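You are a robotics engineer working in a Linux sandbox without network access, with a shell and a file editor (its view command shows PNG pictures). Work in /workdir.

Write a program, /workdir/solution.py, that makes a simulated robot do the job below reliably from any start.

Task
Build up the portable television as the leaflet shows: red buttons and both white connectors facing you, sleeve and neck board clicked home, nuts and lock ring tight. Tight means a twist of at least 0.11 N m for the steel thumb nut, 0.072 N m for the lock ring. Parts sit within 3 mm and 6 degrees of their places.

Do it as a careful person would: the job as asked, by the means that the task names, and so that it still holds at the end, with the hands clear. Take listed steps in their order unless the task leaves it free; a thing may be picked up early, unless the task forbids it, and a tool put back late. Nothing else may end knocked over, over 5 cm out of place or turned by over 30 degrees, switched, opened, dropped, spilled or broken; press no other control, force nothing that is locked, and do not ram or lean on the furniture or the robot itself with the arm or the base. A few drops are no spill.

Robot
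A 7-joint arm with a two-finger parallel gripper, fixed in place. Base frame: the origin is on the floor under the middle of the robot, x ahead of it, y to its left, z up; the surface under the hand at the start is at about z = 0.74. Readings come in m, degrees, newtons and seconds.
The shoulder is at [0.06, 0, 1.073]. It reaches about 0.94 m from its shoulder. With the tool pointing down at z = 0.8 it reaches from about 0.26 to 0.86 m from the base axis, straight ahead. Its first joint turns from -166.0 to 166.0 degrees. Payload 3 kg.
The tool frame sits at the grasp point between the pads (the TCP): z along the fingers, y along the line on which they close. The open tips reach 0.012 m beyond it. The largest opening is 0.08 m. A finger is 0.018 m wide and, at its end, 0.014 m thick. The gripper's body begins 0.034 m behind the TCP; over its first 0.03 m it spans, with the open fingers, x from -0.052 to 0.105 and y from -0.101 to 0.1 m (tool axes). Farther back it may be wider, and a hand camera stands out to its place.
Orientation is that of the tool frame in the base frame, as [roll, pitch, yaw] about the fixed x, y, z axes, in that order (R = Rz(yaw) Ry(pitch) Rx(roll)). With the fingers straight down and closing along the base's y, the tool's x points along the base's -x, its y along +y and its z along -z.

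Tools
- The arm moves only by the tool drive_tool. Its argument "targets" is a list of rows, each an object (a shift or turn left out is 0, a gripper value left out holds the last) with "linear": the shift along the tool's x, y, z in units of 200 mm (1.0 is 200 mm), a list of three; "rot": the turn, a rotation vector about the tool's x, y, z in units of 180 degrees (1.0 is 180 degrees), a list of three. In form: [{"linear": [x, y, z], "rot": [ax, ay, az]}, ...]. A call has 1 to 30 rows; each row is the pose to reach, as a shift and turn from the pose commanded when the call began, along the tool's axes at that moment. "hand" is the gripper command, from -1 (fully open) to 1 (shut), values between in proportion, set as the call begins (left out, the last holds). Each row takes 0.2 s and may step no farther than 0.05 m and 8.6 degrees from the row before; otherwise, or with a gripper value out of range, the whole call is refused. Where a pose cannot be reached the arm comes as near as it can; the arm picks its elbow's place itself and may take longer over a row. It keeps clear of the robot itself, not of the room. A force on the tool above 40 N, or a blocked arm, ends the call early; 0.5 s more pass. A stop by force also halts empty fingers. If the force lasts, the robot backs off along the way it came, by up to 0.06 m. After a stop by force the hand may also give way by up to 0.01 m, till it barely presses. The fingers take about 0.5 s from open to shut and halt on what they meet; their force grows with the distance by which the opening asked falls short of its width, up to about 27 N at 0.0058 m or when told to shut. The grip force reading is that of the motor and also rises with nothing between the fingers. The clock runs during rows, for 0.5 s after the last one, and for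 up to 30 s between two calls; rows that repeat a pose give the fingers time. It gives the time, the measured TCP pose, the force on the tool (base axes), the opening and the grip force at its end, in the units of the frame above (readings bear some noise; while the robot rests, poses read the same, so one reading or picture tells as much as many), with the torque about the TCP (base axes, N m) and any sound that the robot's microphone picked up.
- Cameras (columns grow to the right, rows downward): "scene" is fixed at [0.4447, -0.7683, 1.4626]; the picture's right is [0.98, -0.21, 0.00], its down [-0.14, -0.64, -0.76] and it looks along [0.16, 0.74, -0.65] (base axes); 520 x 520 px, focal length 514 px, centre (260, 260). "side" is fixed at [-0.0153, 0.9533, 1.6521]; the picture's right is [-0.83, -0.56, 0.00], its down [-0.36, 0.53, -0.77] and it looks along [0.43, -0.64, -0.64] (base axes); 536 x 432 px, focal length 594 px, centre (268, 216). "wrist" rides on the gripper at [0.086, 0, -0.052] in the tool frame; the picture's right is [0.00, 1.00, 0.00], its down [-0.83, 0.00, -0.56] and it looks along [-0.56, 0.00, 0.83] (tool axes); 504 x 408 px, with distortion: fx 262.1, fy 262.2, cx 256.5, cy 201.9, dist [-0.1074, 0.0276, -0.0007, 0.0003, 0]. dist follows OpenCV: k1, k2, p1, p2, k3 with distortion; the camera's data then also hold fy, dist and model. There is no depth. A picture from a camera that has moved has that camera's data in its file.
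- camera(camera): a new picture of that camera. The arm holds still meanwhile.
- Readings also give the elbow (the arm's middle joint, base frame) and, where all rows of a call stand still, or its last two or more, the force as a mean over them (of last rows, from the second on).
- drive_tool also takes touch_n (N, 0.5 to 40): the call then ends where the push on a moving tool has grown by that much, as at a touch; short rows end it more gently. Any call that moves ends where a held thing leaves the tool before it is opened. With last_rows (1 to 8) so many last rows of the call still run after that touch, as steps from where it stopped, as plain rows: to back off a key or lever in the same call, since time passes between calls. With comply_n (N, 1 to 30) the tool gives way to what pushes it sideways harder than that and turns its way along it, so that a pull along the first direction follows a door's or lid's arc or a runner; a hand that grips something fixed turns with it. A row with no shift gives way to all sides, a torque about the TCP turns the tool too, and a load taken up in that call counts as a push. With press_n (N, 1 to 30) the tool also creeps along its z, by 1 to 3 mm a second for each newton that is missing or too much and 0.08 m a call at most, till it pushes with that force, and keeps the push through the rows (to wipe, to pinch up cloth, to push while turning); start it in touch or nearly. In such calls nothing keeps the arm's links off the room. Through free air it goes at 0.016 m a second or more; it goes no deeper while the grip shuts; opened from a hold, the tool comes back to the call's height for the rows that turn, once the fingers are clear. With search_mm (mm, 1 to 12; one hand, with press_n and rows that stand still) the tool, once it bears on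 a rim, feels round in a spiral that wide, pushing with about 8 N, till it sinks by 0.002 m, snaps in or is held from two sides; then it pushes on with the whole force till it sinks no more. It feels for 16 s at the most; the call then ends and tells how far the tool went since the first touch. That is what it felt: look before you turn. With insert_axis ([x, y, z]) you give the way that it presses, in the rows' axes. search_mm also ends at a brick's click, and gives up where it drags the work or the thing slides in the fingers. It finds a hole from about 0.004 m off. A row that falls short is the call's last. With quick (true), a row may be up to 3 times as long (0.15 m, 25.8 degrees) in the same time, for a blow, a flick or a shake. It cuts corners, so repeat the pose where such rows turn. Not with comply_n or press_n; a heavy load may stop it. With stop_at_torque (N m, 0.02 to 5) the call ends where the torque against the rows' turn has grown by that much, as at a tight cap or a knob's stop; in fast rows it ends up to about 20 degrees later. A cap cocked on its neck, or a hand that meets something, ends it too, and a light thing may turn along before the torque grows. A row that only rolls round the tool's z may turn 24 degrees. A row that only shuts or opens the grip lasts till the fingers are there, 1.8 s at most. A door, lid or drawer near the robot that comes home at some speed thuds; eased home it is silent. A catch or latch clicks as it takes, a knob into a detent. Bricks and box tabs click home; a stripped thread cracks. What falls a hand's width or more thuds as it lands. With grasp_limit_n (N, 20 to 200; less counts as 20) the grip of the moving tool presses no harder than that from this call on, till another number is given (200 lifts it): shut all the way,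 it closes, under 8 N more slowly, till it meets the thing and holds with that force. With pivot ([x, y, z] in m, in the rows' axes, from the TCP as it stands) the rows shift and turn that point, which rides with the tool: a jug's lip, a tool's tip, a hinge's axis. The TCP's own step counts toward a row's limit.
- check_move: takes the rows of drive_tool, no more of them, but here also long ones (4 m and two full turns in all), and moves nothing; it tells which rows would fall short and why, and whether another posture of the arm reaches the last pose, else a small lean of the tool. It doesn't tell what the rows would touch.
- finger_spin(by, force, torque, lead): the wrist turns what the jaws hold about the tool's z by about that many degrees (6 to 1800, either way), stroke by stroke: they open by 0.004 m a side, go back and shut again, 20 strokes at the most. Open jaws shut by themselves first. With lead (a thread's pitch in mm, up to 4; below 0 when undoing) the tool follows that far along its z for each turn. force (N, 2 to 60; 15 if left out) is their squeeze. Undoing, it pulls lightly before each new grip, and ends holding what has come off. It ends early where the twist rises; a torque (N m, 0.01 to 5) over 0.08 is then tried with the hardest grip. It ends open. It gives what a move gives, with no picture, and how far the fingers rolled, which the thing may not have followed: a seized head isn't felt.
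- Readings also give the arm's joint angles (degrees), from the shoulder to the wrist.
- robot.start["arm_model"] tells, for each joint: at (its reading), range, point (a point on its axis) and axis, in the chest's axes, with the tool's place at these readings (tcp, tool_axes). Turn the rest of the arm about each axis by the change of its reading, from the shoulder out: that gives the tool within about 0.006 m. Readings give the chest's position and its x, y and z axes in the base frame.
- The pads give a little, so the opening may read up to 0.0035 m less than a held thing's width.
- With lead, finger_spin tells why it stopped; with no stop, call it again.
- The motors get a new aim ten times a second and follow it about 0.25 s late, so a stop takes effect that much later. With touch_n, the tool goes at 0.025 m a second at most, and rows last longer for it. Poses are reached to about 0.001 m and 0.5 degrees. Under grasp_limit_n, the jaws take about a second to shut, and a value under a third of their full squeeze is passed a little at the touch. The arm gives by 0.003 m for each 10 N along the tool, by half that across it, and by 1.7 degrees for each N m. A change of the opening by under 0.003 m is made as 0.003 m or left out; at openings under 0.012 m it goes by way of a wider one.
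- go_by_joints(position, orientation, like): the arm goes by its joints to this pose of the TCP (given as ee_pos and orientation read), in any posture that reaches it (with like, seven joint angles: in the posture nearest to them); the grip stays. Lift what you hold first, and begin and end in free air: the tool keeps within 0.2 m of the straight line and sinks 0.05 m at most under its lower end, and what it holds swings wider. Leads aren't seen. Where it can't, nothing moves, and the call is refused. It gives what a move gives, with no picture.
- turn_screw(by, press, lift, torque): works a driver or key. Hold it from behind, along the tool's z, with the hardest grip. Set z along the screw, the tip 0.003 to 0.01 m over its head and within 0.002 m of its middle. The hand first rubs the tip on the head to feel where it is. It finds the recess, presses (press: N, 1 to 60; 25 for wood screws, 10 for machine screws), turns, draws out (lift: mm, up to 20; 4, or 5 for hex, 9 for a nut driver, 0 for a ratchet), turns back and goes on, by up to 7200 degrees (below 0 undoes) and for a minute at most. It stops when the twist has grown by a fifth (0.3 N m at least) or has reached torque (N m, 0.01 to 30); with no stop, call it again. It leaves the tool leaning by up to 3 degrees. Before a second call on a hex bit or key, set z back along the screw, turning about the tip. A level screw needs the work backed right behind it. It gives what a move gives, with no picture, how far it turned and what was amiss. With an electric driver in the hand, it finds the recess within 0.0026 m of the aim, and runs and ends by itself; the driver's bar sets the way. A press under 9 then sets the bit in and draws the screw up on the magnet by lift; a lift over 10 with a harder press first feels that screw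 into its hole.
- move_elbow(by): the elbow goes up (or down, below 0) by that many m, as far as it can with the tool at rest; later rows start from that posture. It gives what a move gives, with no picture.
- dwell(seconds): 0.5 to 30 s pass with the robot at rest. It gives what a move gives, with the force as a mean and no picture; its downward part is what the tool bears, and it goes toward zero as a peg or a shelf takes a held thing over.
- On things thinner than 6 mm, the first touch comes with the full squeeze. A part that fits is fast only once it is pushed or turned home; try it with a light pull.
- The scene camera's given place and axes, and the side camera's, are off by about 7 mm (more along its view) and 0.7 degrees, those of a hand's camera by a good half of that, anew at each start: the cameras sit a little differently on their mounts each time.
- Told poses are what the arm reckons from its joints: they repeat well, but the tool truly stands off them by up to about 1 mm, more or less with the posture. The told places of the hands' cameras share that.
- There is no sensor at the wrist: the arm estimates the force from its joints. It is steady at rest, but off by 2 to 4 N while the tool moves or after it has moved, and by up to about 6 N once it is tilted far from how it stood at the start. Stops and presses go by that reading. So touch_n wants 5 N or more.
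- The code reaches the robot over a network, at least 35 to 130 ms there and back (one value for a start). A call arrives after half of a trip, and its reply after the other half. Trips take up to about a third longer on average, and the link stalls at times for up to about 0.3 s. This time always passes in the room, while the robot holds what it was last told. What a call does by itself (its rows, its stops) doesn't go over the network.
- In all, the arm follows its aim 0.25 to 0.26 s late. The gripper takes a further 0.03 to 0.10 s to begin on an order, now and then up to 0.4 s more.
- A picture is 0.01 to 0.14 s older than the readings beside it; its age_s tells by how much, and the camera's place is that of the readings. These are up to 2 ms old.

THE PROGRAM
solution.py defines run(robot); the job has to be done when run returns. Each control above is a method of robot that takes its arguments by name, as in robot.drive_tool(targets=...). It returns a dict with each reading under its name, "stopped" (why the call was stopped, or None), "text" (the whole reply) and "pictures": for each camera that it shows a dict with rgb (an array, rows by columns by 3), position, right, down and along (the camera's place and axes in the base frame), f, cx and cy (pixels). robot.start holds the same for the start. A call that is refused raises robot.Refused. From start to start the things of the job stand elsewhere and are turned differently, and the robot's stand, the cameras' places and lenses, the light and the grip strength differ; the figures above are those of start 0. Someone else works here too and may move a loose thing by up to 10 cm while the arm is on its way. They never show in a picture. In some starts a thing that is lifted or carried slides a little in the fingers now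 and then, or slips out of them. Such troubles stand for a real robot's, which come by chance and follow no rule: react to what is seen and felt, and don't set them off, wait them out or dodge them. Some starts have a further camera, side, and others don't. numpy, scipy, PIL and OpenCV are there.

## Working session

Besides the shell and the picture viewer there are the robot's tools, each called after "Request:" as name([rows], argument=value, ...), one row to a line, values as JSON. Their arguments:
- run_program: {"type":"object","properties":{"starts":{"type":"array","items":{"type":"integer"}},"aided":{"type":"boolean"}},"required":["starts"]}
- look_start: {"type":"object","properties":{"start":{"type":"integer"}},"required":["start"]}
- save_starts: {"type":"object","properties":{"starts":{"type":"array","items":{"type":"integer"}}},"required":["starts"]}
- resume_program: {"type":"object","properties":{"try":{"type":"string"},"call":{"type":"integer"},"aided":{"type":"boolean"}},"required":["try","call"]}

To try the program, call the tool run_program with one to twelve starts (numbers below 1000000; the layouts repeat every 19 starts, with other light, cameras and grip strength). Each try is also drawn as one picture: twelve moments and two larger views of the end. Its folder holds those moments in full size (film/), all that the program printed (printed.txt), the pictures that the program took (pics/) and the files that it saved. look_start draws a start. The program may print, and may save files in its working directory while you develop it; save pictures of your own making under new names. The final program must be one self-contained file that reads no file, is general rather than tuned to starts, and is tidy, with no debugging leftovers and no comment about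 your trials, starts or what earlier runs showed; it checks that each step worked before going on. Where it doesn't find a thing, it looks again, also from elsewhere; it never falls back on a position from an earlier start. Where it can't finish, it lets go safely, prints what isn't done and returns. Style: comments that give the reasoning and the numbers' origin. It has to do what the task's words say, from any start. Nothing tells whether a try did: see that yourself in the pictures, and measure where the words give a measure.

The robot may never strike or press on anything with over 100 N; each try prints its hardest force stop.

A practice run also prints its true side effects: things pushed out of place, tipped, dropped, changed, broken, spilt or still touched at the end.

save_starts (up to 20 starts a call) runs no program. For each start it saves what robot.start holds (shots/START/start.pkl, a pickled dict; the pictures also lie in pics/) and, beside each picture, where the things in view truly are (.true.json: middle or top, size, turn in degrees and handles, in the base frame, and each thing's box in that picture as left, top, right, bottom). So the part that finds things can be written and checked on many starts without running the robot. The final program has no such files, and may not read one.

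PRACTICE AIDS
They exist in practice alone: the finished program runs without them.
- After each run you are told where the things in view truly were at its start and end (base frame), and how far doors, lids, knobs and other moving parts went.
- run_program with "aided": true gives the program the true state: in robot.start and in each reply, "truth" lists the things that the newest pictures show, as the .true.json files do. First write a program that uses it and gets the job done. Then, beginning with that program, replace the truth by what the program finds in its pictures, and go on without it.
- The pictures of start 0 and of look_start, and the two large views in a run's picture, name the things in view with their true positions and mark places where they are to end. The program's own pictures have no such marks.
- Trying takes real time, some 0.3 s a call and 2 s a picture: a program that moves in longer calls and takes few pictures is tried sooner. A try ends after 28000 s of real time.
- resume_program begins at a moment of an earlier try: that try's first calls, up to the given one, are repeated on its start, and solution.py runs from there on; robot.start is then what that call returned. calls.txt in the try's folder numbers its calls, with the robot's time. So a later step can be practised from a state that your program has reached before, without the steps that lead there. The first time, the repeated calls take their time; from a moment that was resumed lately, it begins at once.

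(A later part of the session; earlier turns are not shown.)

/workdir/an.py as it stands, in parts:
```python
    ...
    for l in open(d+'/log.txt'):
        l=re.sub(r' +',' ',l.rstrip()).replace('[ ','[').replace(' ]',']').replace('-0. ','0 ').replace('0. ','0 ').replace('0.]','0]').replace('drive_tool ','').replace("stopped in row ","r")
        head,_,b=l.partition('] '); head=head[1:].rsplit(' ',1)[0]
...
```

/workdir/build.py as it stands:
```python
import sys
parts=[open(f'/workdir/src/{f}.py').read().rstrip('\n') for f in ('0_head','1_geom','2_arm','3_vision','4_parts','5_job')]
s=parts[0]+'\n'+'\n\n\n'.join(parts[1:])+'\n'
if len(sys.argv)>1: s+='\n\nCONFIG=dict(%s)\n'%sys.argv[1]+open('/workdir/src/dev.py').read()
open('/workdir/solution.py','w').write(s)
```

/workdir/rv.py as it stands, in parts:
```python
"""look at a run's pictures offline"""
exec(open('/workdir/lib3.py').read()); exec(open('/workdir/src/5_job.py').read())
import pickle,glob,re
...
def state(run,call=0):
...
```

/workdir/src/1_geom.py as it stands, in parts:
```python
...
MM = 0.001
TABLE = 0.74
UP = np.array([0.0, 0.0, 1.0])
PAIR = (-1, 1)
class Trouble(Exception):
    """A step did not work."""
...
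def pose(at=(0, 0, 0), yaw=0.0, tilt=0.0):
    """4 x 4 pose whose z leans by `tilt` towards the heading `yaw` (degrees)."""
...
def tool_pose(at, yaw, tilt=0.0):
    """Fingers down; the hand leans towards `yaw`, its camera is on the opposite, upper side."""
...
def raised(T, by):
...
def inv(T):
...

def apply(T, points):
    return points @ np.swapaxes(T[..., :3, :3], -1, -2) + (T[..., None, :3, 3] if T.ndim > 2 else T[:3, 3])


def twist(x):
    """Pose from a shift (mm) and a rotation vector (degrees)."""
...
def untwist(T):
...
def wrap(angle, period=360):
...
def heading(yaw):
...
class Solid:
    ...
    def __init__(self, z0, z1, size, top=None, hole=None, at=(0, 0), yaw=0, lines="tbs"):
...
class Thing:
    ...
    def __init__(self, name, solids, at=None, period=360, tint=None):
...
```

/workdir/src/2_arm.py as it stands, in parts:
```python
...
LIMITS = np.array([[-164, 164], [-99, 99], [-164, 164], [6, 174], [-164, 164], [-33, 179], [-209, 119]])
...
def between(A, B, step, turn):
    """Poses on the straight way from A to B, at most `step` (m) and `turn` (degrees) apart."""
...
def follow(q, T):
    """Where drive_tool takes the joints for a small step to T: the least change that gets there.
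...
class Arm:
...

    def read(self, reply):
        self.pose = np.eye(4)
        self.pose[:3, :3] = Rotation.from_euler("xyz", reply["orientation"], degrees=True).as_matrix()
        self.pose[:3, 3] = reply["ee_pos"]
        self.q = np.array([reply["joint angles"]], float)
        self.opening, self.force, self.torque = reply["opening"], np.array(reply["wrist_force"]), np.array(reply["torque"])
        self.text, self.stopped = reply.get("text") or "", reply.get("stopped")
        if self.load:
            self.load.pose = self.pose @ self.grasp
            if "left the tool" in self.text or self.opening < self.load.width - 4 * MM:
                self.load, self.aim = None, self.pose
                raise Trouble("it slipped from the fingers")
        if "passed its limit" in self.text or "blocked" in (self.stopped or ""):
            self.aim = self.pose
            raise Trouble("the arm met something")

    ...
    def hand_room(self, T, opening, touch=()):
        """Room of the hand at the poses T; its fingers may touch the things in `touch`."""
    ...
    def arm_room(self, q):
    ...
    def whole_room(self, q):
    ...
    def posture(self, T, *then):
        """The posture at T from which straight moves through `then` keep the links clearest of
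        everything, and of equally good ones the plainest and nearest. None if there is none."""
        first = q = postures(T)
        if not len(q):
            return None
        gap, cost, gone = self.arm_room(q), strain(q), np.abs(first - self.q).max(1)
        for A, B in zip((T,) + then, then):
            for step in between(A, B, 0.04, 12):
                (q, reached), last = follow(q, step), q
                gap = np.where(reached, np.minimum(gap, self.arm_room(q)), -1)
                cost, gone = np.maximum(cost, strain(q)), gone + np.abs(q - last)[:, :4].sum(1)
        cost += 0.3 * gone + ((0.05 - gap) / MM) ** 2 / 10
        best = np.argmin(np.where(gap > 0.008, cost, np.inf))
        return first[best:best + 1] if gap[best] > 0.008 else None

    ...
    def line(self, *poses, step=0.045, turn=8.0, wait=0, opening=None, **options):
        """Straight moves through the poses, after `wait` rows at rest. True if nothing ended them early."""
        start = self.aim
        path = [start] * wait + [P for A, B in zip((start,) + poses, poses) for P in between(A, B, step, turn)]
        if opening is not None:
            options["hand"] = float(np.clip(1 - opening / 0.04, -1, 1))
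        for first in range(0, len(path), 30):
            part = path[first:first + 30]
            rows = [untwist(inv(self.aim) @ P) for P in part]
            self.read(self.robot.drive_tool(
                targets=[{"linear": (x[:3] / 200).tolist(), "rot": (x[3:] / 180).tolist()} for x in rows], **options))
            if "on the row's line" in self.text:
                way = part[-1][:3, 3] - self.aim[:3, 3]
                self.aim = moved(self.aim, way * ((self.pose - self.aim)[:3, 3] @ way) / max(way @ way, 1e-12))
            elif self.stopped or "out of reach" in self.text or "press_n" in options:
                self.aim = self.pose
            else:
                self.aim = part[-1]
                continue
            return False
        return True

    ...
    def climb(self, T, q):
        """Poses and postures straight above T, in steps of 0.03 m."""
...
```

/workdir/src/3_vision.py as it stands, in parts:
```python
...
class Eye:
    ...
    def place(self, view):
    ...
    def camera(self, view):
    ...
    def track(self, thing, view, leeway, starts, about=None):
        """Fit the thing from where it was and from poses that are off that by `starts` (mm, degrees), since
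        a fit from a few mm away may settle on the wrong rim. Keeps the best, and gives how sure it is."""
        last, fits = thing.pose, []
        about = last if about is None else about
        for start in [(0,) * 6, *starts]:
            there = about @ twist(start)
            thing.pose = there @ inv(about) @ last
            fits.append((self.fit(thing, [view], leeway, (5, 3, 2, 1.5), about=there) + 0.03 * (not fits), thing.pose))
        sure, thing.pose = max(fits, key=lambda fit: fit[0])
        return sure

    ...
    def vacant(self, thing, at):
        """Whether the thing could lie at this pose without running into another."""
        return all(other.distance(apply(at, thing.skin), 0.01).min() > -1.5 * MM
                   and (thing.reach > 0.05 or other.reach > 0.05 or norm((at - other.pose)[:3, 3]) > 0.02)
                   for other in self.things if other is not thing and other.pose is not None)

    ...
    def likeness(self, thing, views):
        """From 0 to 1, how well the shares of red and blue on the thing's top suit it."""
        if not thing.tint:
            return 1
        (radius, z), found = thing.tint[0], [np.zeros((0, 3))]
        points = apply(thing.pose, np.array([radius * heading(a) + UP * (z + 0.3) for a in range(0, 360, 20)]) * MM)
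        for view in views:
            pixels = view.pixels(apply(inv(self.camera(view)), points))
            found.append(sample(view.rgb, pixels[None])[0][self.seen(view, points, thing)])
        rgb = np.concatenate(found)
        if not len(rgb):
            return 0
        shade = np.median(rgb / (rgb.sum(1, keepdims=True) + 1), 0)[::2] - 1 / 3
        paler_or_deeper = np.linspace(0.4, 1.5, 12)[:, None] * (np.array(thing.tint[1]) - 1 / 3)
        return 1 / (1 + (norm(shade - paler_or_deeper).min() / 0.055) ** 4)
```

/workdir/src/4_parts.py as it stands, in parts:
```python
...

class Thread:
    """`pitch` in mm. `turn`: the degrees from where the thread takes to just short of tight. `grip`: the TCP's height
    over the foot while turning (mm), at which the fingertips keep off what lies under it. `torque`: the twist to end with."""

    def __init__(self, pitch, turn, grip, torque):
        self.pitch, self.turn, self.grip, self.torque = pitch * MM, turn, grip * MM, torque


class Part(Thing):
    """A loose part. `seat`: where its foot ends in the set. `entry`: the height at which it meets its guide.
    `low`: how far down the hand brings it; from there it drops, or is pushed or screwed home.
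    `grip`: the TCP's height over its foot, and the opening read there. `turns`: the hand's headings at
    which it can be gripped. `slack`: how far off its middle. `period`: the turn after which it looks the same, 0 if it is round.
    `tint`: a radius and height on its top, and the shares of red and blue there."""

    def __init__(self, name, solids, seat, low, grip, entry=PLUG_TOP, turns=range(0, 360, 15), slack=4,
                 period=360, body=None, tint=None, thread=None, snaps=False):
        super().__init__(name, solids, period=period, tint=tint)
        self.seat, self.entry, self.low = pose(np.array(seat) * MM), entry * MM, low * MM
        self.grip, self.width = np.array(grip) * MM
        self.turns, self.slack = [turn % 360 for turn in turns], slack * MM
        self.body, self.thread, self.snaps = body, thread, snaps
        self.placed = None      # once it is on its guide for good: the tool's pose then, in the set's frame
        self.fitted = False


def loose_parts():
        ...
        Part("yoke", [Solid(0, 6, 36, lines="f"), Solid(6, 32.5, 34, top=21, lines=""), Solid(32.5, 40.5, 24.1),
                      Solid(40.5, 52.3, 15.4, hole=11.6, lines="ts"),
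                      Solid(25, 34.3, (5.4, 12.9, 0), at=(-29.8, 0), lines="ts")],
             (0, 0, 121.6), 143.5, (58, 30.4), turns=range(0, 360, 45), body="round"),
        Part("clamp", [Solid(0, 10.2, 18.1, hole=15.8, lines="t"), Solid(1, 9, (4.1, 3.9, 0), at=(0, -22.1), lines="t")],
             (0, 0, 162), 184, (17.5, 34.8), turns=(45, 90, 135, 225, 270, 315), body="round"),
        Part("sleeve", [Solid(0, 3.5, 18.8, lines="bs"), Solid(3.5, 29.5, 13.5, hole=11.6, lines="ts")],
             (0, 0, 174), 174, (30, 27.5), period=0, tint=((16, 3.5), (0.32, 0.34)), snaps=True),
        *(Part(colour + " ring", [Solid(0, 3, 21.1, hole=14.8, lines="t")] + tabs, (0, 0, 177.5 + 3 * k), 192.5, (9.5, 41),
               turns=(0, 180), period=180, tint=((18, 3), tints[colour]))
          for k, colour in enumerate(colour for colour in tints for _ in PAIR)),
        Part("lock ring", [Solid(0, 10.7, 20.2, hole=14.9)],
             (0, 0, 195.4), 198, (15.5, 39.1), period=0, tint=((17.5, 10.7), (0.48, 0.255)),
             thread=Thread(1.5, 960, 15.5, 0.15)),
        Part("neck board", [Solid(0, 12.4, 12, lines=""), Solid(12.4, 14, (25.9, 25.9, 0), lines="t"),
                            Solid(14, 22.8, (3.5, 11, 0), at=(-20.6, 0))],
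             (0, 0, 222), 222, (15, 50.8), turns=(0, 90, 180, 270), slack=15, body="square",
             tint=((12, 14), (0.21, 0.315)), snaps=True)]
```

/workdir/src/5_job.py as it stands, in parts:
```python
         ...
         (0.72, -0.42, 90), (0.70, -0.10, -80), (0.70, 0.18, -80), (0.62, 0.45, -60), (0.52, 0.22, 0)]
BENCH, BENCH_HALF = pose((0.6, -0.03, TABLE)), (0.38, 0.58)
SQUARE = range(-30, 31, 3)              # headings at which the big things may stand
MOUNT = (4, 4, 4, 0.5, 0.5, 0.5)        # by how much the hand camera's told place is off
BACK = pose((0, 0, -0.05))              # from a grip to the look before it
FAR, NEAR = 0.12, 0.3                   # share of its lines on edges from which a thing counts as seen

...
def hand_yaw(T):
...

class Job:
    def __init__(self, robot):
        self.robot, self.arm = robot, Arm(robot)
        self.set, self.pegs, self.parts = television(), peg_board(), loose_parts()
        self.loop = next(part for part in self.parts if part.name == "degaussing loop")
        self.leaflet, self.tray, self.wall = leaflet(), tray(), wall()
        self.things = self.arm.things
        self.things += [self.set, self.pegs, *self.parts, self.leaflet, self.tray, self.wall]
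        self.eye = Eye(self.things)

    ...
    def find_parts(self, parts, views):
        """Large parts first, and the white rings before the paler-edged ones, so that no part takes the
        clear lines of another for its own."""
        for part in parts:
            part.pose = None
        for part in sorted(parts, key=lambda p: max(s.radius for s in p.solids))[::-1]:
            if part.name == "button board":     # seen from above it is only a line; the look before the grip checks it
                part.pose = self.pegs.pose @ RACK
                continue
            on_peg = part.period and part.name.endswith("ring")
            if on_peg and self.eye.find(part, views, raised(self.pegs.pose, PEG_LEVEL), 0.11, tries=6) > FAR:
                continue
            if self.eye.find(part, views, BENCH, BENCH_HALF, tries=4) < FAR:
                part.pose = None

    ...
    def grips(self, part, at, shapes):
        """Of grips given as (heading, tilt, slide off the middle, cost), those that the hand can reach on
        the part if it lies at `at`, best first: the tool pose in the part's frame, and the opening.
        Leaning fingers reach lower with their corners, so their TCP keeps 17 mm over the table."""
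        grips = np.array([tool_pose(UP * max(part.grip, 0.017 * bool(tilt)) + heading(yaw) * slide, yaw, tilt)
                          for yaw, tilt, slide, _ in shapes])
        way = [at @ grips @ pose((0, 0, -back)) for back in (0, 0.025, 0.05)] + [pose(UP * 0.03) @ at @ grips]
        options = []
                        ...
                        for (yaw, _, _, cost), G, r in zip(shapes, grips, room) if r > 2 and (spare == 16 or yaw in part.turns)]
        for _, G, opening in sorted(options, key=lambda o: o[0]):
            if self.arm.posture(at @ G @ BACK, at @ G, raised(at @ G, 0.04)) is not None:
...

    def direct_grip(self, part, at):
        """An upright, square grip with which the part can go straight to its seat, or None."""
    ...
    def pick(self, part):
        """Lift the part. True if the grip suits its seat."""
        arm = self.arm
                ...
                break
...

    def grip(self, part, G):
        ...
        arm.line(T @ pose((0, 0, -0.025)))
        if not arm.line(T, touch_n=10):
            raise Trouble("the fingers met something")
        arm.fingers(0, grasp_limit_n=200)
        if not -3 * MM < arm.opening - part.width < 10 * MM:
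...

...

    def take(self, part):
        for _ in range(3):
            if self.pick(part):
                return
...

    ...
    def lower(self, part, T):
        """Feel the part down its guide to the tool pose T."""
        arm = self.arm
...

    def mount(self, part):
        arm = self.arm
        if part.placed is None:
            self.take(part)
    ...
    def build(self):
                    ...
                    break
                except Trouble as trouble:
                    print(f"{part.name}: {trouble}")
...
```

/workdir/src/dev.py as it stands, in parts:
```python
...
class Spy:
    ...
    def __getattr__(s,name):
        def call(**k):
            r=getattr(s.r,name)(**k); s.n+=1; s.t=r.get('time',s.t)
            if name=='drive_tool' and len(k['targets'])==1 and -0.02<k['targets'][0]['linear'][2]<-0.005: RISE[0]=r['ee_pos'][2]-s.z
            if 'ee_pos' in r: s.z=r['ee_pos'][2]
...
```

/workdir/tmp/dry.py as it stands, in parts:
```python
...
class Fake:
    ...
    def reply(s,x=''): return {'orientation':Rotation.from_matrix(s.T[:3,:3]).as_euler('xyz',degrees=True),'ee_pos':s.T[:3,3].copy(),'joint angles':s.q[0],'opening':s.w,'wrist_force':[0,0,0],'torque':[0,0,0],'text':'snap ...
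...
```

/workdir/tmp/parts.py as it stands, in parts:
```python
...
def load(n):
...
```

```bash
cd /workdir && grep -n "" runs/045_start1918/log.txt | awk -F'[][ ]' '$2>=585 && $2<=700' | grep -v " find " | cut -d: -f2- | sed 's/  */ /g; s/drive_tool//; s/stopped in row/r/' | cut -c1-150; echo; grep -A8 "> mount yoke" runs/045_start1907/log.txt | sed 's/  */ /g' | cut -c1-150 | head -12; echo; grep -A6 "> mount clamp" runs/045_start1918/log.txt | sed 's/  */ /g' | cut -c1-150 | head -8
```

```text
[585 p71 872s] fit television 1 0.46 [ 0.2 -0.1 0. 0. 0. 0. ] 
[585 p71 872s] fit white ring 1 0.52 [ 0.1 -0.2 0.6 -0.4 0.3 0.5] true [ 0.4 -0.2 -0.5] yaw -0 tilt 0
[585 p71 872s] > mount white ring
[590 p72 878s] track white ring 0.74 [ 0.3 -0.3 0. 0. 0. -0.2] true [-0.8 0.3 0. ] yaw 0 tilt 0
[590 p72 878s] track white ring 0.74 [0. 0. 0. 0. 0. 0.] true [-0.8 0.3 0. ] yaw 0 tilt 0
[593 p72 882s] < grip w 41.0 F [-0.1 -1.9 0.7] yaw -0 tilt 0 foot [ -70.3 -330.4 20. ]
[599 p73 888s] track white ring 0.51 [ 0.5 -0.2 -0.6 -0. -0. -0.2] true [ 0.4 -0.3 0.6] yaw -0 tilt 0
[601 p73 894s] *  ['r 22: touch'] [626.3 20.6 944.4] [-1.3 -0.8 0.3]
[604 p73 897s] *  ['r 4: touch'] [625.7 20.7 944.6] [-0.6 -1.3 -1. ]
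[607 p73 900s] *  ['r 4: touch'] [626.6 20.6 944.6] [-1.5 -1.5 -0.7]
[610 p73 902s] *  ['r 4: touch'] [626. 20.6 944.5] [-0.7 -1.5 -0.2]
[613 p73 906s] *  ['r 4: touch'] [626.2 19.6 944.3] [ 0. -1.3 0.1]
[616 p73 909s] *  ['r 4: touch'] [625. 20.3 944.5] [ 0.2 -1.5 0.2]
[619 p73 912s] *  ['r 4: touch'] [626.4 20.6 944.6] [-1.2 -2. 0.5]
[622 p73 915s] *  ['r 4: touch'] [625.4 21.1 944.6] [ 0.4 -1.9 -0.3]
[625 p73 918s] *  ['r 4: touch'] [626.4 20.2 944.6] [-2.1 -0.4 -0.1]
[628 p73 921s] *  ['r 4: touch'] [625.1 20. 944.5] [-2.1 -0.3 0.8]
[631 p73 924s] *  ['r 4: touch'] [626.6 20.3 944.4] [-0.6 -3. -0.2]
[634 p73 927s] *  ['r 4: touch'] [624.9 20. 944.5] [ 3.6 -2. 0.4]
[637 p73 930s] *  ['r 4: touch'] [626.3 20.5 944.7] [-7.4 -2.9 0.1]
[638 p73 930s] !! lower it does not go down to its seat
[638 p73 930s] < lower w 41.0 F [-8.8 -1.5 -3.3] yaw 0 tilt 0 foot [ 0.5 0.1 197.3]
[638 p73 930s] !! mount it does not go down to its seat
[638 p73 930s] > let_go
[638 p73 930s] > put_down white ring
[643 p73 938s] *  ['r 4: touch'] [399.9 39.6 752.6] [-3.6 -1.1 7.2]
[645 p73 940s] > survey
[675 p83 979s] fit television 10 0.41 [ 1.9 2.3 0. 0. 0. -0. ] 
[675 p83 979s] fit television 10 0.41 [ 0.3 0. 0. 0. 0. -0.1] 
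[688 p87 995s] fit television 14 0.43 [-0. -0.1 0. 0. 0. 0. ] 
[688 p87 995s] > mount white ring
[693 p88 1024s] track white ring 0.74 [ 0.3 0.2 0. 0. 0. -0.1] true [-1.2 0.2 0. ] yaw -0 tilt 0
[693 p88 1024s] track white ring 0.74 [ 0. -0. 0. 0. 0. 0.] true [-1.2 0.2 0. ] yaw -0 tilt 0
[695 p88 1028s] *  ['r 1: touch'] [400.2 39.4 752.7] [-1.9 -2.2 -0.8]
[695 p88 1028s] !! grip the fingers met something
[695 p88 1028s] < grip w 57.0 F [-1.9 -2.2 -0.8] yaw 45 tilt 0 
[695 p88 1028s] !! mount the fingers met something
[695 p88 1028s] > let_go
[697 p88 1029s] > survey

[360 p32 570s] > mount yoke
[364 p33 576s] track yoke 0.73 [-0.2 0.1 0. 0. 0. -0.1] true [0.4 0.1 0. ] yaw -0 tilt 0
[364 p33 576s] aim yoke 2
[364 p33 576s] track yoke 0.73 [-0. 0. 0. 0. 0. -2.] true [0.4 0.1 0. ] yaw -0 tilt 0
[367 p33 581s] !! grip the fingers did not get it
[367 p33 581s] < grip w 0.0 F [-1.9 -0.4 -1.2] yaw 24 tilt 10 
[367 p33 581s] !! mount the fingers did not get it
[367 p33 581s] > let_go
[369 p33 583s] > survey
--
[412 p47 639s] > mount yoke
[416 p48 676s] track yoke 0.77 [-0. 0.1 0. 0. 0. -0.2] true [-0.4 0.4 0. ] yaw 0 tilt 0

[392 p36 596s] > mount clamp
[393 p36 597s] !! mount there is no free way
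[393 p36 597s] > let_go
[395 p36 600s] > survey
[425 p46 639s] fit television 10 0.41 [1.7 2.3 0. 0. 0. 0.1] 
[425 p46 639s] fit television 10 0.41 [ 0.2 0.2 0. 0. 0. -0.1] 
[438 p50 655s] fit television 14 0.44 [-0.1 -0.1 0. 0. 0. 0. ] 
--
```

```bash
cd /workdir && grep "find yoke" runs/045_start1907/log.txt | cut -c1-100; ls runs/045_start1918/state_39*; sed -n 390,396p runs/045_start1918/calls.txt | cut -c1-250; ls runs/045_start1918 | grep -v state
```

```text
[43 p14 58s]   find yoke 14 0.54 [798.9 333.7 740.   24.3] 
[412 p47 639s]   find yoke 14 0.49 [777.6 409.7 740.   23.1] 
runs/045_start1918/state_392.pkl
runs/045_start1918/state_393.pkl
390 594.8 s drive_tool
391 595.8 s dwell
392 595.9 s camera
393 597.1 s drive_tool
394 599.0 s drive_tool
395 599.9 s drive_tool
396 604.1 s go_by_joints
calls.txt
film
film.png
log.txt
pics
printed.txt
solution.py
```

```bash
cd /workdir && cat > tmp/t10.py <<'E'
exec(open('/workdir/rv.py').read())
run='045_start1918'; j=state(run,392); S=pickle.load(open(f'runs/{run}/state_392.pkl','rb')); a=j.arm; a.aim=a.pose=S['aim']
print(untwist(inv(j.set.pose)@a.aim),hand_yaw(a.aim))
low=raised(a.aim,-0.05); a.q=a.posture(raised(low,0.1),low)
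for P in between(raised(low,0.1),a.aim,0.02,5): a.q,_=follow(a.q,P)
print(a.q); part=j.parts[6]; G,a.opening=j.direct_grip(part,part.pose); T=part.pose@G@BACK
q=a.posture(T,part.pose@G,raised(part.pose@G,0.04)); print(q,T[:3,3],hand_yaw(T),a.whole_room(q),a.whole_room(a.q))
ups,downs=a.climb(a.aim,a.q),a.climb(T,q); print(len(ups),len(downs)); print([ (round(float(a.whole_room(q)[0])*1000), round(float(a.arm_room(q)[0])*1000)) for _,q in downs])
print(downs[-1][1])
E
python3 tmp/t10.py
```

```text
[   0.15   -0.37  251.03 -125.99 -128.32   -0.02] -88.8214751214487
[[  0.41   8.27   1.59 120.42  -0.12  51.42  90.89]]
[[ 97.74  80.86 -78.8  160.01  97.41  77.6  107.34]] [ 0.39 -0.05  0.81] -169.51174380330204 [0.05] [0.02]
8 15
[(47, 50), (50, 50), (50, 50), (50, 50), (50, 50), (50, 50), (50, 50), (50, 50), (50, 50), (50, 50), (50, 50), (50, 50), (50, 50), (50, 50), (50, 50)]
[[  90.85   70.74 -140.27  128.63   40.33  111.18  112.74]]
```

```bash
cd /workdir && python3 - <<'E'
s=open('src/4_parts.py').read()
s=s.replace('''(0, 0, 177.5 + 3 * k), 192.5, (9.5, 41),
               turns=(0, 180), period=180, tint=((18, 3), tints[colour]))''','''(0, 0, 177.5 + 3 * k),
               max(192.5, 180.5 + 3 * k), (9.5, 41), turns=(0, 180), period=180, tint=((18, 3), tints[colour]))''')
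open('src/4_parts.py','w').write(s)
s=open('src/5_job.py').read()
old=s[s.index("        grips = np.array([tool_pose(UP * max(part.grip"):s.index("        for _, G, opening in sorted(options")]
new='''        height = max(part.grip, TABLE + TIPS + MM - at[2, 3])
        grips = np.array([tool_pose(UP * max(height, 0.017 * bool(tilt)) + heading(yaw) * slide, yaw, tilt)
                          for yaw, tilt, slide, _ in shapes])
        way = [at @ grips @ pose((0, 0, -back)) for back in (0, 0.025, 0.05)] + [pose(UP * 0.03) @ at @ grips]
        options = []
        for spare in (16, 8):
            opening = min(part.width + spare * MM, 0.078)
            room = np.min([self.arm.hand_room(T, opening, [part]) for T in way], axis=0) / MM
            options += [(cost + 2 * max(0, 12 - r) - spare / 2 + awkward(at @ G), G, opening)
                        for (yaw, _, _, cost), G, r in zip(shapes, grips, room) if r > 2 and (spare == 16 or yaw in part.turns)]
'''
s=s.replace(old,new)
s=s.replace('''class Job:
''','''def awkward(T):
    """The cost of a hand's heading. Near the end of the last joint's range the whole arm has to twist."""
    off = abs(wrap(hand_yaw(T) + LIMITS[6].mean() - np.degrees(np.arctan2(T[1, 3], T[0, 3]))))
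    return 0.02 * off + 60 * (off > 150)


class Job:
''')
s=s.replace('''        if not arm.line(T, touch_n=10):
            raise Trouble("the fingers met something")
''','''        flat = T[2, 3] < TABLE + TIPS + 2 * MM
        if not arm.line(raised(T, 2 * MM * flat), touch_n=10):
            raise Trouble("the fingers met something")
        if flat:        # the told height is good to 1 mm only, and fingers that shut on the table jam
            arm.line(raised(T, -3 * MM), step=0.001, touch_n=6)
            arm.line(raised(arm.aim, MM))
''')
s=s.replace("FAR, NEAR = 0.12","TIPS = 0.012                            # by which the fingertips reach beyond the TCP\nFAR, NEAR = 0.12")
open('src/5_job.py','w').write(s)
E
ls runs/045_start1918/state_6*; python3 build.py "only=[13,14,15],state='/workdir/runs/045_start1918/state_688.pkl'"
```

```text
runs/045_start1918/state_62.pkl
runs/045_start1918/state_638.pkl
runs/045_start1918/state_688.pkl
runs/045_start1918/state_695.pkl
```

Request:
resume_program(try="045_start1918", call=688, aided=true)

```text
start 1918: the program ran to its end; ended at 1283 s after 187 calls; force stops 0; side effects: none; picture: runs/046_start1918/film.png
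truly, at the start (base frame, m): oval speaker middle [0.782, 0.156, 0.754], turned -169.0 degrees; button board middle [0.711, -0.27, 0.768], turned -90.0 degrees; degaussing loop middle [0.513, 0.346, 0.744], turned 73.0 degrees; deflection yoke middle [0.837, 0.285, 0.766], turned -11.0 degrees; yoke clamp middle [0.389, -0.046, 0.745], turned 10.0 degrees; purity ring middle [0.635, -0.31, 0.761], turned -90.0 degrees; purity ring middle [0.555, -0.24, 0.761], turned -90.0 degrees; four-pole ring middle [0.554, -0.379, 0.761], turned -92.0 degrees; four-pole ring middle [0.635, -0.24, 0.761], turned -90.0 degrees; six-pole ring middle [0.555, -0.31, 0.761], turned -90.0 degrees; six-pole ring middle [0.635, -0.38, 0.761], turned -90.0 degrees; steel thumb nut middle [0.685, 0.168, 0.748], turned 1.0 degrees; steel thumb nut middle [0.789, -0.301, 0.748], turned -29.0 degrees; magnet sleeve middle [0.492, -0.453, 0.755], turned 53.0 degrees; lock ring middle [0.787, -0.399, 0.745], turned 128.0 degrees; neck board middle [0.777, -0.018, 0.751], turned -54.0 degrees
truly, at the end (base frame, m): oval speaker middle [0.626, -0.124, 0.766], turned -90.0 degrees; button board middle [0.529, 0.02, 0.764], turned -90.0 degrees; degaussing loop middle [0.624, 0.019, 0.784], turned -90.0 degrees; deflection yoke middle [0.626, 0.02, 0.888], turned -89.0 degrees; yoke clamp middle [0.626, 0.016, 0.907], turned -90.0 degrees; purity ring middle [0.626, 0.02, 0.92], turned -90.0 degrees; purity ring middle [0.626, 0.02, 0.922], turned -90.0 degrees; four-pole ring middle [0.625, 0.02, 0.925], turned -90.0 degrees; four-pole ring middle [0.626, 0.02, 0.928], turned -90.0 degrees; six-pole ring middle [0.626, 0.02, 0.933], turned -90.0 degrees; six-pole ring middle [0.626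, 0.021, 0.931], turned -88.0 degrees; steel thumb nut middle [0.675, -0.125, 0.762], turned 176.0 degrees; steel thumb nut middle [0.575, -0.125, 0.762], turned 53.0 degrees; magnet sleeve middle [0.625, 0.02, 0.929], turned 128.0 degrees; lock ring middle [0.625, 0.02, 0.94], turned 98.0 degrees; neck board middle [0.625, 0.02, 0.973], turned -90.0 degrees
lock ring: the fingers did not get it
end 1282 s, 28 pictures
```

```bash
cd /workdir; grep -v " find \|END" runs/046_start1918/log.txt | sed 's/  */ /g; s/drive_tool//; s/stopped in row/r/' | cut -c1-150 | head -40; grep "find lock" runs/046_start1918/log.txt
```

```text
[0 p0 0s] > mount white ring
[5 p1 1002s] track white ring 0.73 [ 0.4 0.1 0. 0. 0. -0.2] true [-1.3 0.3 0. ] yaw 0 tilt 0
[5 p1 1002s] track white ring 0.73 [ 0. 0. 0. 0. 0. -0.] true [-1.3 0.3 0. ] yaw 0 tilt 0
[8 p1 1006s] *  ['r 5: touch'] [400.5 39.5 752.7] [-1.4 0.2 -0.4]
[10 p1 1009s] < grip w 40.7 F [-2.1 -0.5 -0.9] yaw 45 tilt 0 foot [-225.8 19.7 0. ]
[16 p2 1015s] track white ring 0.52 [ 0.3 -0.1 -0.5 0. 0. 0.1] true [-0.3 0.2 1.2] yaw 0 tilt 0
[18 p2 1021s] < lower w 40.7 F [-1.1 -0.3 0.9] yaw 0 tilt 0 foot [ 0.2 0.3 195.4]
[22 p3 1024s] fit television 1 0.47 [-0. -0. 0. 0. 0. 0.1] 
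[22 p3 1024s] fit white ring 1 0.51 [ 0.1 0.1 0.2 -0.2 0.2 0.2] true [ 0.1 -0.2 -0.5] yaw -0 tilt 0
[22 p3 1024s] > mount lock ring
[26 p4 1030s] track lock ring 0.65 [ 0.5 -0.5 0. 0. 0. 0. ] true [-1.4 0.8 0. ] yaw 0 tilt 0
[29 p4 1034s] !! grip the fingers did not get it
[29 p4 1034s] < grip w 0.0 F [-1.6 -2.9 -1.4] yaw -15 tilt 10 
[29 p4 1034s] !! mount the fingers did not get it
[29 p4 1034s] > let_go
[31 p4 1036s] > survey
[62 p14 1077s] fit television 10 0.40 [1.9 2.3 0. 0. 0. 0. ] 
[62 p14 1077s] fit television 10 0.40 [ 0. 0.1 0. 0. 0. -0. ] 
[75 p18 1093s] fit television 14 0.44 [-0.2 -0.1 0. 0. 0. 0. ] 
[75 p18 1093s] > mount lock ring
[79 p19 1115s] track lock ring 0.69 [ 0.1 -0.9 0. 0. 0. 0. ] true [-1.2 1.4 0. ] yaw 0 tilt 0
[82 p19 1119s] < grip w 38.5 F [-0.5 -0.2 -0.7] yaw -45 tilt 20 foot [ 144. -483.8 0. ]
[84 p19 1121s] > put_down lock ring
[94 p20 1138s] track lock ring 0.69 [ 1.2 2.4 -0. -0. -0. -0. ] true [ 0.7 -1.2 0. ] yaw 0 tilt 0
[97 p20 1143s] < grip w 38.9 F [ 0.6 -0.9 1.8] yaw 0 tilt 0 foot [-225.9 -422.8 -0. ]
[103 p21 1150s] track lock ring 0.44 [ 0.4 0.2 -0.9 0. -0. -0. ] true [0.4 0.2 0.8] yaw 0 tilt 0
[105 p21 1156s] *  ['r 19: touch'] [625.1 21.4 954.7] [ 0.4 -0.6 -0.2]
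[108 p21 1159s] < thread True [ 2.6 0.8 -1.4] rise 0.0
[108 p21 1159s] < lower w 38.8 F [ 2.6 0.8 -1.4] yaw 30 tilt 0 foot [ 0. -0.4 199.8]
[139 p21 1220s] * finger_spin ['stopped: the twist at the wrist rose to the torque asked for'] [625.8 20. 950.9] [0.2 0.3 1.1]
[142 p22 1222s] fit television 1 0.51 [-0.1 -0.2 0. 0. 0. 0.1] 
[142 p22 1222s] fit lock ring 1 0.64 [-0.2 0.2 -0.4 -0.4 -0.5 0. ] true [-0.8 -0.3 -0.4] yaw 0 tilt 0
[142 p22 1222s] > mount neck board
[147 p23 1230s] track neck board 0.69 [-0.2 -0. 0. 0. 0. 0. ] true [-0.6 0.1 0. ] yaw -0 tilt 0
[147 p23 1230s] track neck board 0.69 [-0. -0. 0. 0. 0. 0.] true [-0.6 0.1 0. ] yaw -0 tilt 0
[150 p23 1234s] < grip w 50.8 F [-0.8 -0.9 -0.1] yaw 36 tilt 10 foot [151.7 -38.1 0. ]
[152 p23 1236s] > put_down neck board
[156 p23 1246s] *  ['r 5: touch'] [400.1 0.2 759. ] [-0.2 -0.6 0.1]
[162 p24 1252s] track neck board 0.76 [ 0.9 0.3 0. 0. -0. -0.1] true [-0.4 0.6 0. ] yaw 0 tilt 0
[162 p24 1252s] track neck board 0.76 [0. 0. 0. 0. 0. 0.] true [-0.4 0.6 -0. ] yaw 0 tilt 0
[75 p18 1093s]   find lock ring 14 0.54 [ 770.1 -462.5  740.     0. ] 
```

```bash
cd /workdir; grep -l "slipped" runs/*/log.txt; grep -B5 -A3 "slipped" runs/039_start1901/log.txt | sed 's/  */ /g' | cut -c1-220 | head -14; grep "find speaker" runs/039_start1901/log.txt runs/036_start952/log.txt | cut -c1-140
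```

```text
runs/039_start1901/log.txt
[62 p17 112s] fit button board 1 0.42 [-0.3 0.1 0.5 0.1 -0.1 0.1] true [-0.3 -0.2 0. ] yaw -0 tilt 1
[62 p17 112s] > mount speaker
[67 p18 120s] track speaker 0.62 [-0.1 -0.5 0. 0. 0. -0. ] true [0.3 0.7 0. ] yaw 0 tilt 0
[70 p18 124s] < grip w 32.3 F [-0.8 -1.4 -0.3] yaw 38 tilt 0 foot [ -2.5 183.4 0. ]
[73 p18 131s] * drive_tool ['stopped in row 4: the held thing left the tool'] [622.2 203.8 956.8] [-0.3 -1.2 -0.7]
[73 p18 131s] !! mount it slipped from the fingers
[73 p18 131s] > let_go
[75 p18 134s] > survey
[105 p28 169s] fit television 10 0.41 [1.2 2.1 0. 0. 0. 0.1] 
runs/039_start1901/log.txt:[43 p14 57s]   find speaker 14 0.47 [622.2 203.2 740.  172.8] 
runs/039_start1901/log.txt:[118 p32 186s]   find speaker 14 0.49 [624.6 209.6 740.  167.9] 
runs/036_start952/log.txt:[43 p14 51s]   find speaker 14 0.42 [934.4  37.5 740.   73.5] 
runs/036_start952/log.txt:[102 p17 149s]   find speaker 1 0.00 [ 0.  11.3  0.  -9.3] true [ 82.2 -40.8   0. ] yaw 7 tilt [0]
```

```bash
cd /workdir && python3 - <<'E'
import pickle,glob,numpy as np
np.set_printoptions(precision=4,suppress=True,linewidth=200)
C=[];P=[];E=[]
for f in sorted(glob.glob('shots/*/start.pkl')):
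    s=pickle.load(open(f,'rb')); m=s['arm_model']
    C.append(np.r_[s['chest position'],np.ravel(s['chest axes'])]); E.append(s['ee_pos'])
    J=m['joints'] if isinstance(m,dict) and 'joints' in m else m
print(len(C),np.ptp(C,axis=0),np.mean(C,axis=0)[:3]); print(np.min(E,0),np.max(E,0)); print(str(m)[:900])
E
sed -n 170,180p src/1_geom.py
```

```text
25 [0.0004 0.0004 0.0005 0.     0.0004 0.     0.0004 0.     0.     0.     0.     0.    ] [ 0.    -0.     1.073]
[ 0.2998 -0.3676  1.0257] [0.5553 0.425  1.122 ]
{'at': [28.58, -37.69, 1.05, 150.07, 0.7, 67.64, 29.1], 'range': [[-164.0, 164.0], [-99.0, 99.0], [-164.0, 164.0], [6.0, 174.0], [-164.0, 164.0], [-33.0, 179.0], [-209.0, 119.0]], 'point': [[0.06, 0.0, 0.0], [0.06, 0.0, 0.0], [-0.1097, -0.0924, 0.25], [-0.0531, -0.0599, 0.3005], [0.284, 0.1292, 0.2306], [0.284, 0.1292, 0.2306], [0.3608, 0.1721, 0.1235]], 'axis': [[0.0, 0.0, 1.0], [-0.4784, 0.8781, 0.0], [-0.5369, -0.2925, 0.7913], [-0.491, 0.8711, -0.0112], [0.8076, 0.4503, -0.3807], [-0.487, 0.8734, 0.0001], [-0.0003, 0.0, -1.0]], 'slides': [False, False, False, False, False, False, False], 'tcp': [0.3608, 0.1721, 0.0235], 'tool_axes': [[-1.0, -0.0008, 0.0003], [-0.0008, 1.0, 0.0], [-0.0003, 0.0, -1.0]]}


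class Thing:
    """Solids at a pose (None until it is found). Its origin is the middle of its foot."""

    def __init__(self, name, solids, at=None, period=360, tint=None):
        self.name, self.solids, self.pose, self.period, self.tint = name, solids, at, period, tint
        self.skin = np.concatenate([rims[0][::3, 0] for s in solids for rims in s.rims.values()])
        self.reach = max(norm(s.frame[:2, 3]) + s.radius for s in solids)
        self.height = max(s.z1 for s in solids)
```

```bash
cd /workdir && cat > src/0_head.py <<'E'
"""Builds up the portable television in the leaflet's order: button board, speaker, two thumb nuts,
degaussing loop, yoke, clamp, sleeve, two brown, two blue and two white rings, lock ring, neck board.

The guides have under 1 mm of play and the fixed cameras are off by 7 mm, so all seeing is done with
the hand camera. Each thing is described by a few simple solids, whose lines are laid over the edges in
the pictures; the set serves as the target that calibrates the camera on its mount. The same solids keep
hand and arm off everything.

A part is looked at closely, gripped, looked at again in the fingers, felt down its guide, clicked or
screwed home, and then checked in its seat. After any trouble the hand is emptied, the bench is surveyed
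anew and the step is tried again.

Lengths are in m and angles in degrees, except where mm are named. Poses are 4 x 4 matrices.
"""
E
python3 - <<'E'
s=open('/workdir/src/1_geom.py').read()
s=s.replace('''TABLE = 0.74
''','''TABLE = 0.74        # the task's height of the bench
''')
s=s.replace('''    """Solids at a pose (None until it is found). Its origin is the middle of its foot."""''','''    """Solids at a pose (None until it is found). Its origin is the middle of its foot.
    `period`: the turn after which it looks the same, 0 if it is round.
    `tint`: a radius and height on its top (mm), and the shares of red and blue in the colour there."""''')
s=s.replace('''def apply(T, points):
''','''def apply(T, points):
    """Points carried by a pose, or by each of a stack of poses."""
''')
open('/workdir/src/1_geom.py','w').write(s)

s=open('/workdir/src/2_arm.py').read()
s=s.replace('''        """Straight moves through the poses, after `wait` rows at rest. True if nothing ended them early."""''','''        """Straight moves through the poses, after `wait` rows at rest. True if nothing ended them early.
        The steps keep just under drive_tool's limits of 0.05 m and 8.6 degrees a row."""''')
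s=s.replace('''            if "on the row's line" in self.text:
''','''            if "on the row's line" in self.text:        # a touch: the robot's aim is now as far along as the tool got
''')
s=s.replace('''    def read(self, reply):
''','''    def read(self, reply):
        """Take in a reply. A lost load or a collision ends whatever step is under way."""
''')
s=s.replace('''self.opening < self.load.width - 4 * MM:
''','''self.opening < self.load.width - 4 * MM:       # the pads give 3.5 mm
''')
s=s.replace('''        everything, and of equally good ones the plainest and nearest. None if there is none."""''','''        everything, and of equally good ones the plainest and nearest. None if there is none that
        keeps 8 mm off, which is about how well the balls match the links."""''')
open('/workdir/src/2_arm.py','w').write(s)

s=open('/workdir/src/3_vision.py').read()
s=s.replace('''        """From 0 to 1, how well the shares of red and blue on the thing's top suit it."""''','''        """From 0 to 1, how well the shares of red and blue on the thing's top suit it. Light and camera
        make a colour paler or deeper, and their cast shifts the shares by up to about 0.05."""''')
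s=s.replace('''        a fit from a few mm away may settle on the wrong rim. Keeps the best, and gives how sure it is."""''','''        a fit from a few mm away may settle on the wrong rim. Keeps the best, with a small bonus for
        where it was, and gives how sure it is."""''')
s=s.replace('''        """Whether the thing could lie at this pose without running into another."""''','''        """Whether the thing could lie at this pose without running into another, or a small one inside another."""''')
open('/workdir/src/3_vision.py','w').write(s)

s=open('/workdir/src/4_parts.py').read()
a=s.index('class Thread:'); b=s.index('    def __init__(self, pitch')
s=s[:a]+'''class Thread:
    """`pitch` in mm. `turn`: the degrees still to go until just short of tight, from the thread's length.
    `grip`: the TCP's height over the foot while turning (mm), at which the fingertips keep off what lies under it.
    `torque`: the twist to end with, well over what the task asks, since the arm only estimates it."""

'''+s[b:]
a=s.index('    """A loose part.'); b=s.index('    def __init__(self, name, solids, seat')
s=s[:a]+'''    """A loose part; lengths in mm.
    seat:  where its foot ends in the set.
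    low:   how far down the hand brings its foot; from there it drops, or is pushed or screwed home.
           On the neck the hand's body would meet the plug if it went lower.
    grip:  the TCP's height over its foot, and the opening read there.
    entry: the height at which it meets its guide.
    turns: the hand's headings at which it can be gripped; slack: how far off its middle.
    body:  "round" or "square" if only its last solid, a connector or lug, tells its heading."""

'''+s[b:]
open('/workdir/src/4_parts.py','w').write(s)

s=open('/workdir/src/5_job.py').read()
s=s.replace('''BENCH, BENCH_HALF = pose((0.6, -0.03, TABLE)), (0.38, 0.58)
''','''BENCH, BENCH_HALF = pose((0.6, -0.03, TABLE)), (0.38, 0.58)     # what these pictures cover
''')
s=s.replace('''        """Large parts first, and the white rings before the paler-edged ones, so that no part takes the
        clear lines of another for its own."""''','''        """Large parts first, so that no small one takes a rim of theirs for its own.
        Rings are sought on their pegs, and like all else on the table if they are not there."""''')
s=s.replace('''                except Trouble as trouble:''','''                except (Trouble, self.robot.Refused) as trouble:''')
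s=s.replace('''        """Lift the part. True if the grip suits its seat."""''','''        """Lift the part. True if the grip suits its seat. The grip is planned anew if the close look
        finds the part farther off than the open fingers allow for."""''')
s=s.replace('''    def take(self, part):
''','''    def take(self, part):
        """Get the part into the hand in a grip that suits its seat, if need be by way of a nearer place."""
''')
s=s.replace('''        """Feel the part down its guide to the tool pose T."""''','''        """Feel the part down its guide to the tool pose T. One that has caught on the guide's end
        stops 6 mm or more too high; it is lifted off and tried a little to one side."""''')
s=s.replace('''    def mount(self, part):
''','''    def mount(self, part):
        """Any part but the loop, from where it lies, or from where an earlier attempt left it on its guide."""
''')
open('/workdir/src/5_job.py','w').write(s)
E
python3 build.py && python3 -c "
import ast;ast.parse(open('/workdir/solution.py').read())" && awk 'length>130' solution.py | wc -l; wc solution.py; python3 tmp/dry.py 191 208 2>&1 | tail -4; cp -r src src_047
```

```text
0
 1424 10152 74751 solution.py
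!! not reached 0.0304 [0.91 0.21 0.8 ] [[  13.16   85.13    2.94   27.16   -1.83   42.77 -182.94]]
191 1 sim 739 cpu 20 yoke(t25 y45 r50) clamp(t20 y45 r11)
208 18 sim 768 cpu 24 yoke(t10 y44 r50) lock r(t10 y75 r25) neck b(t10 y0 r7)
```

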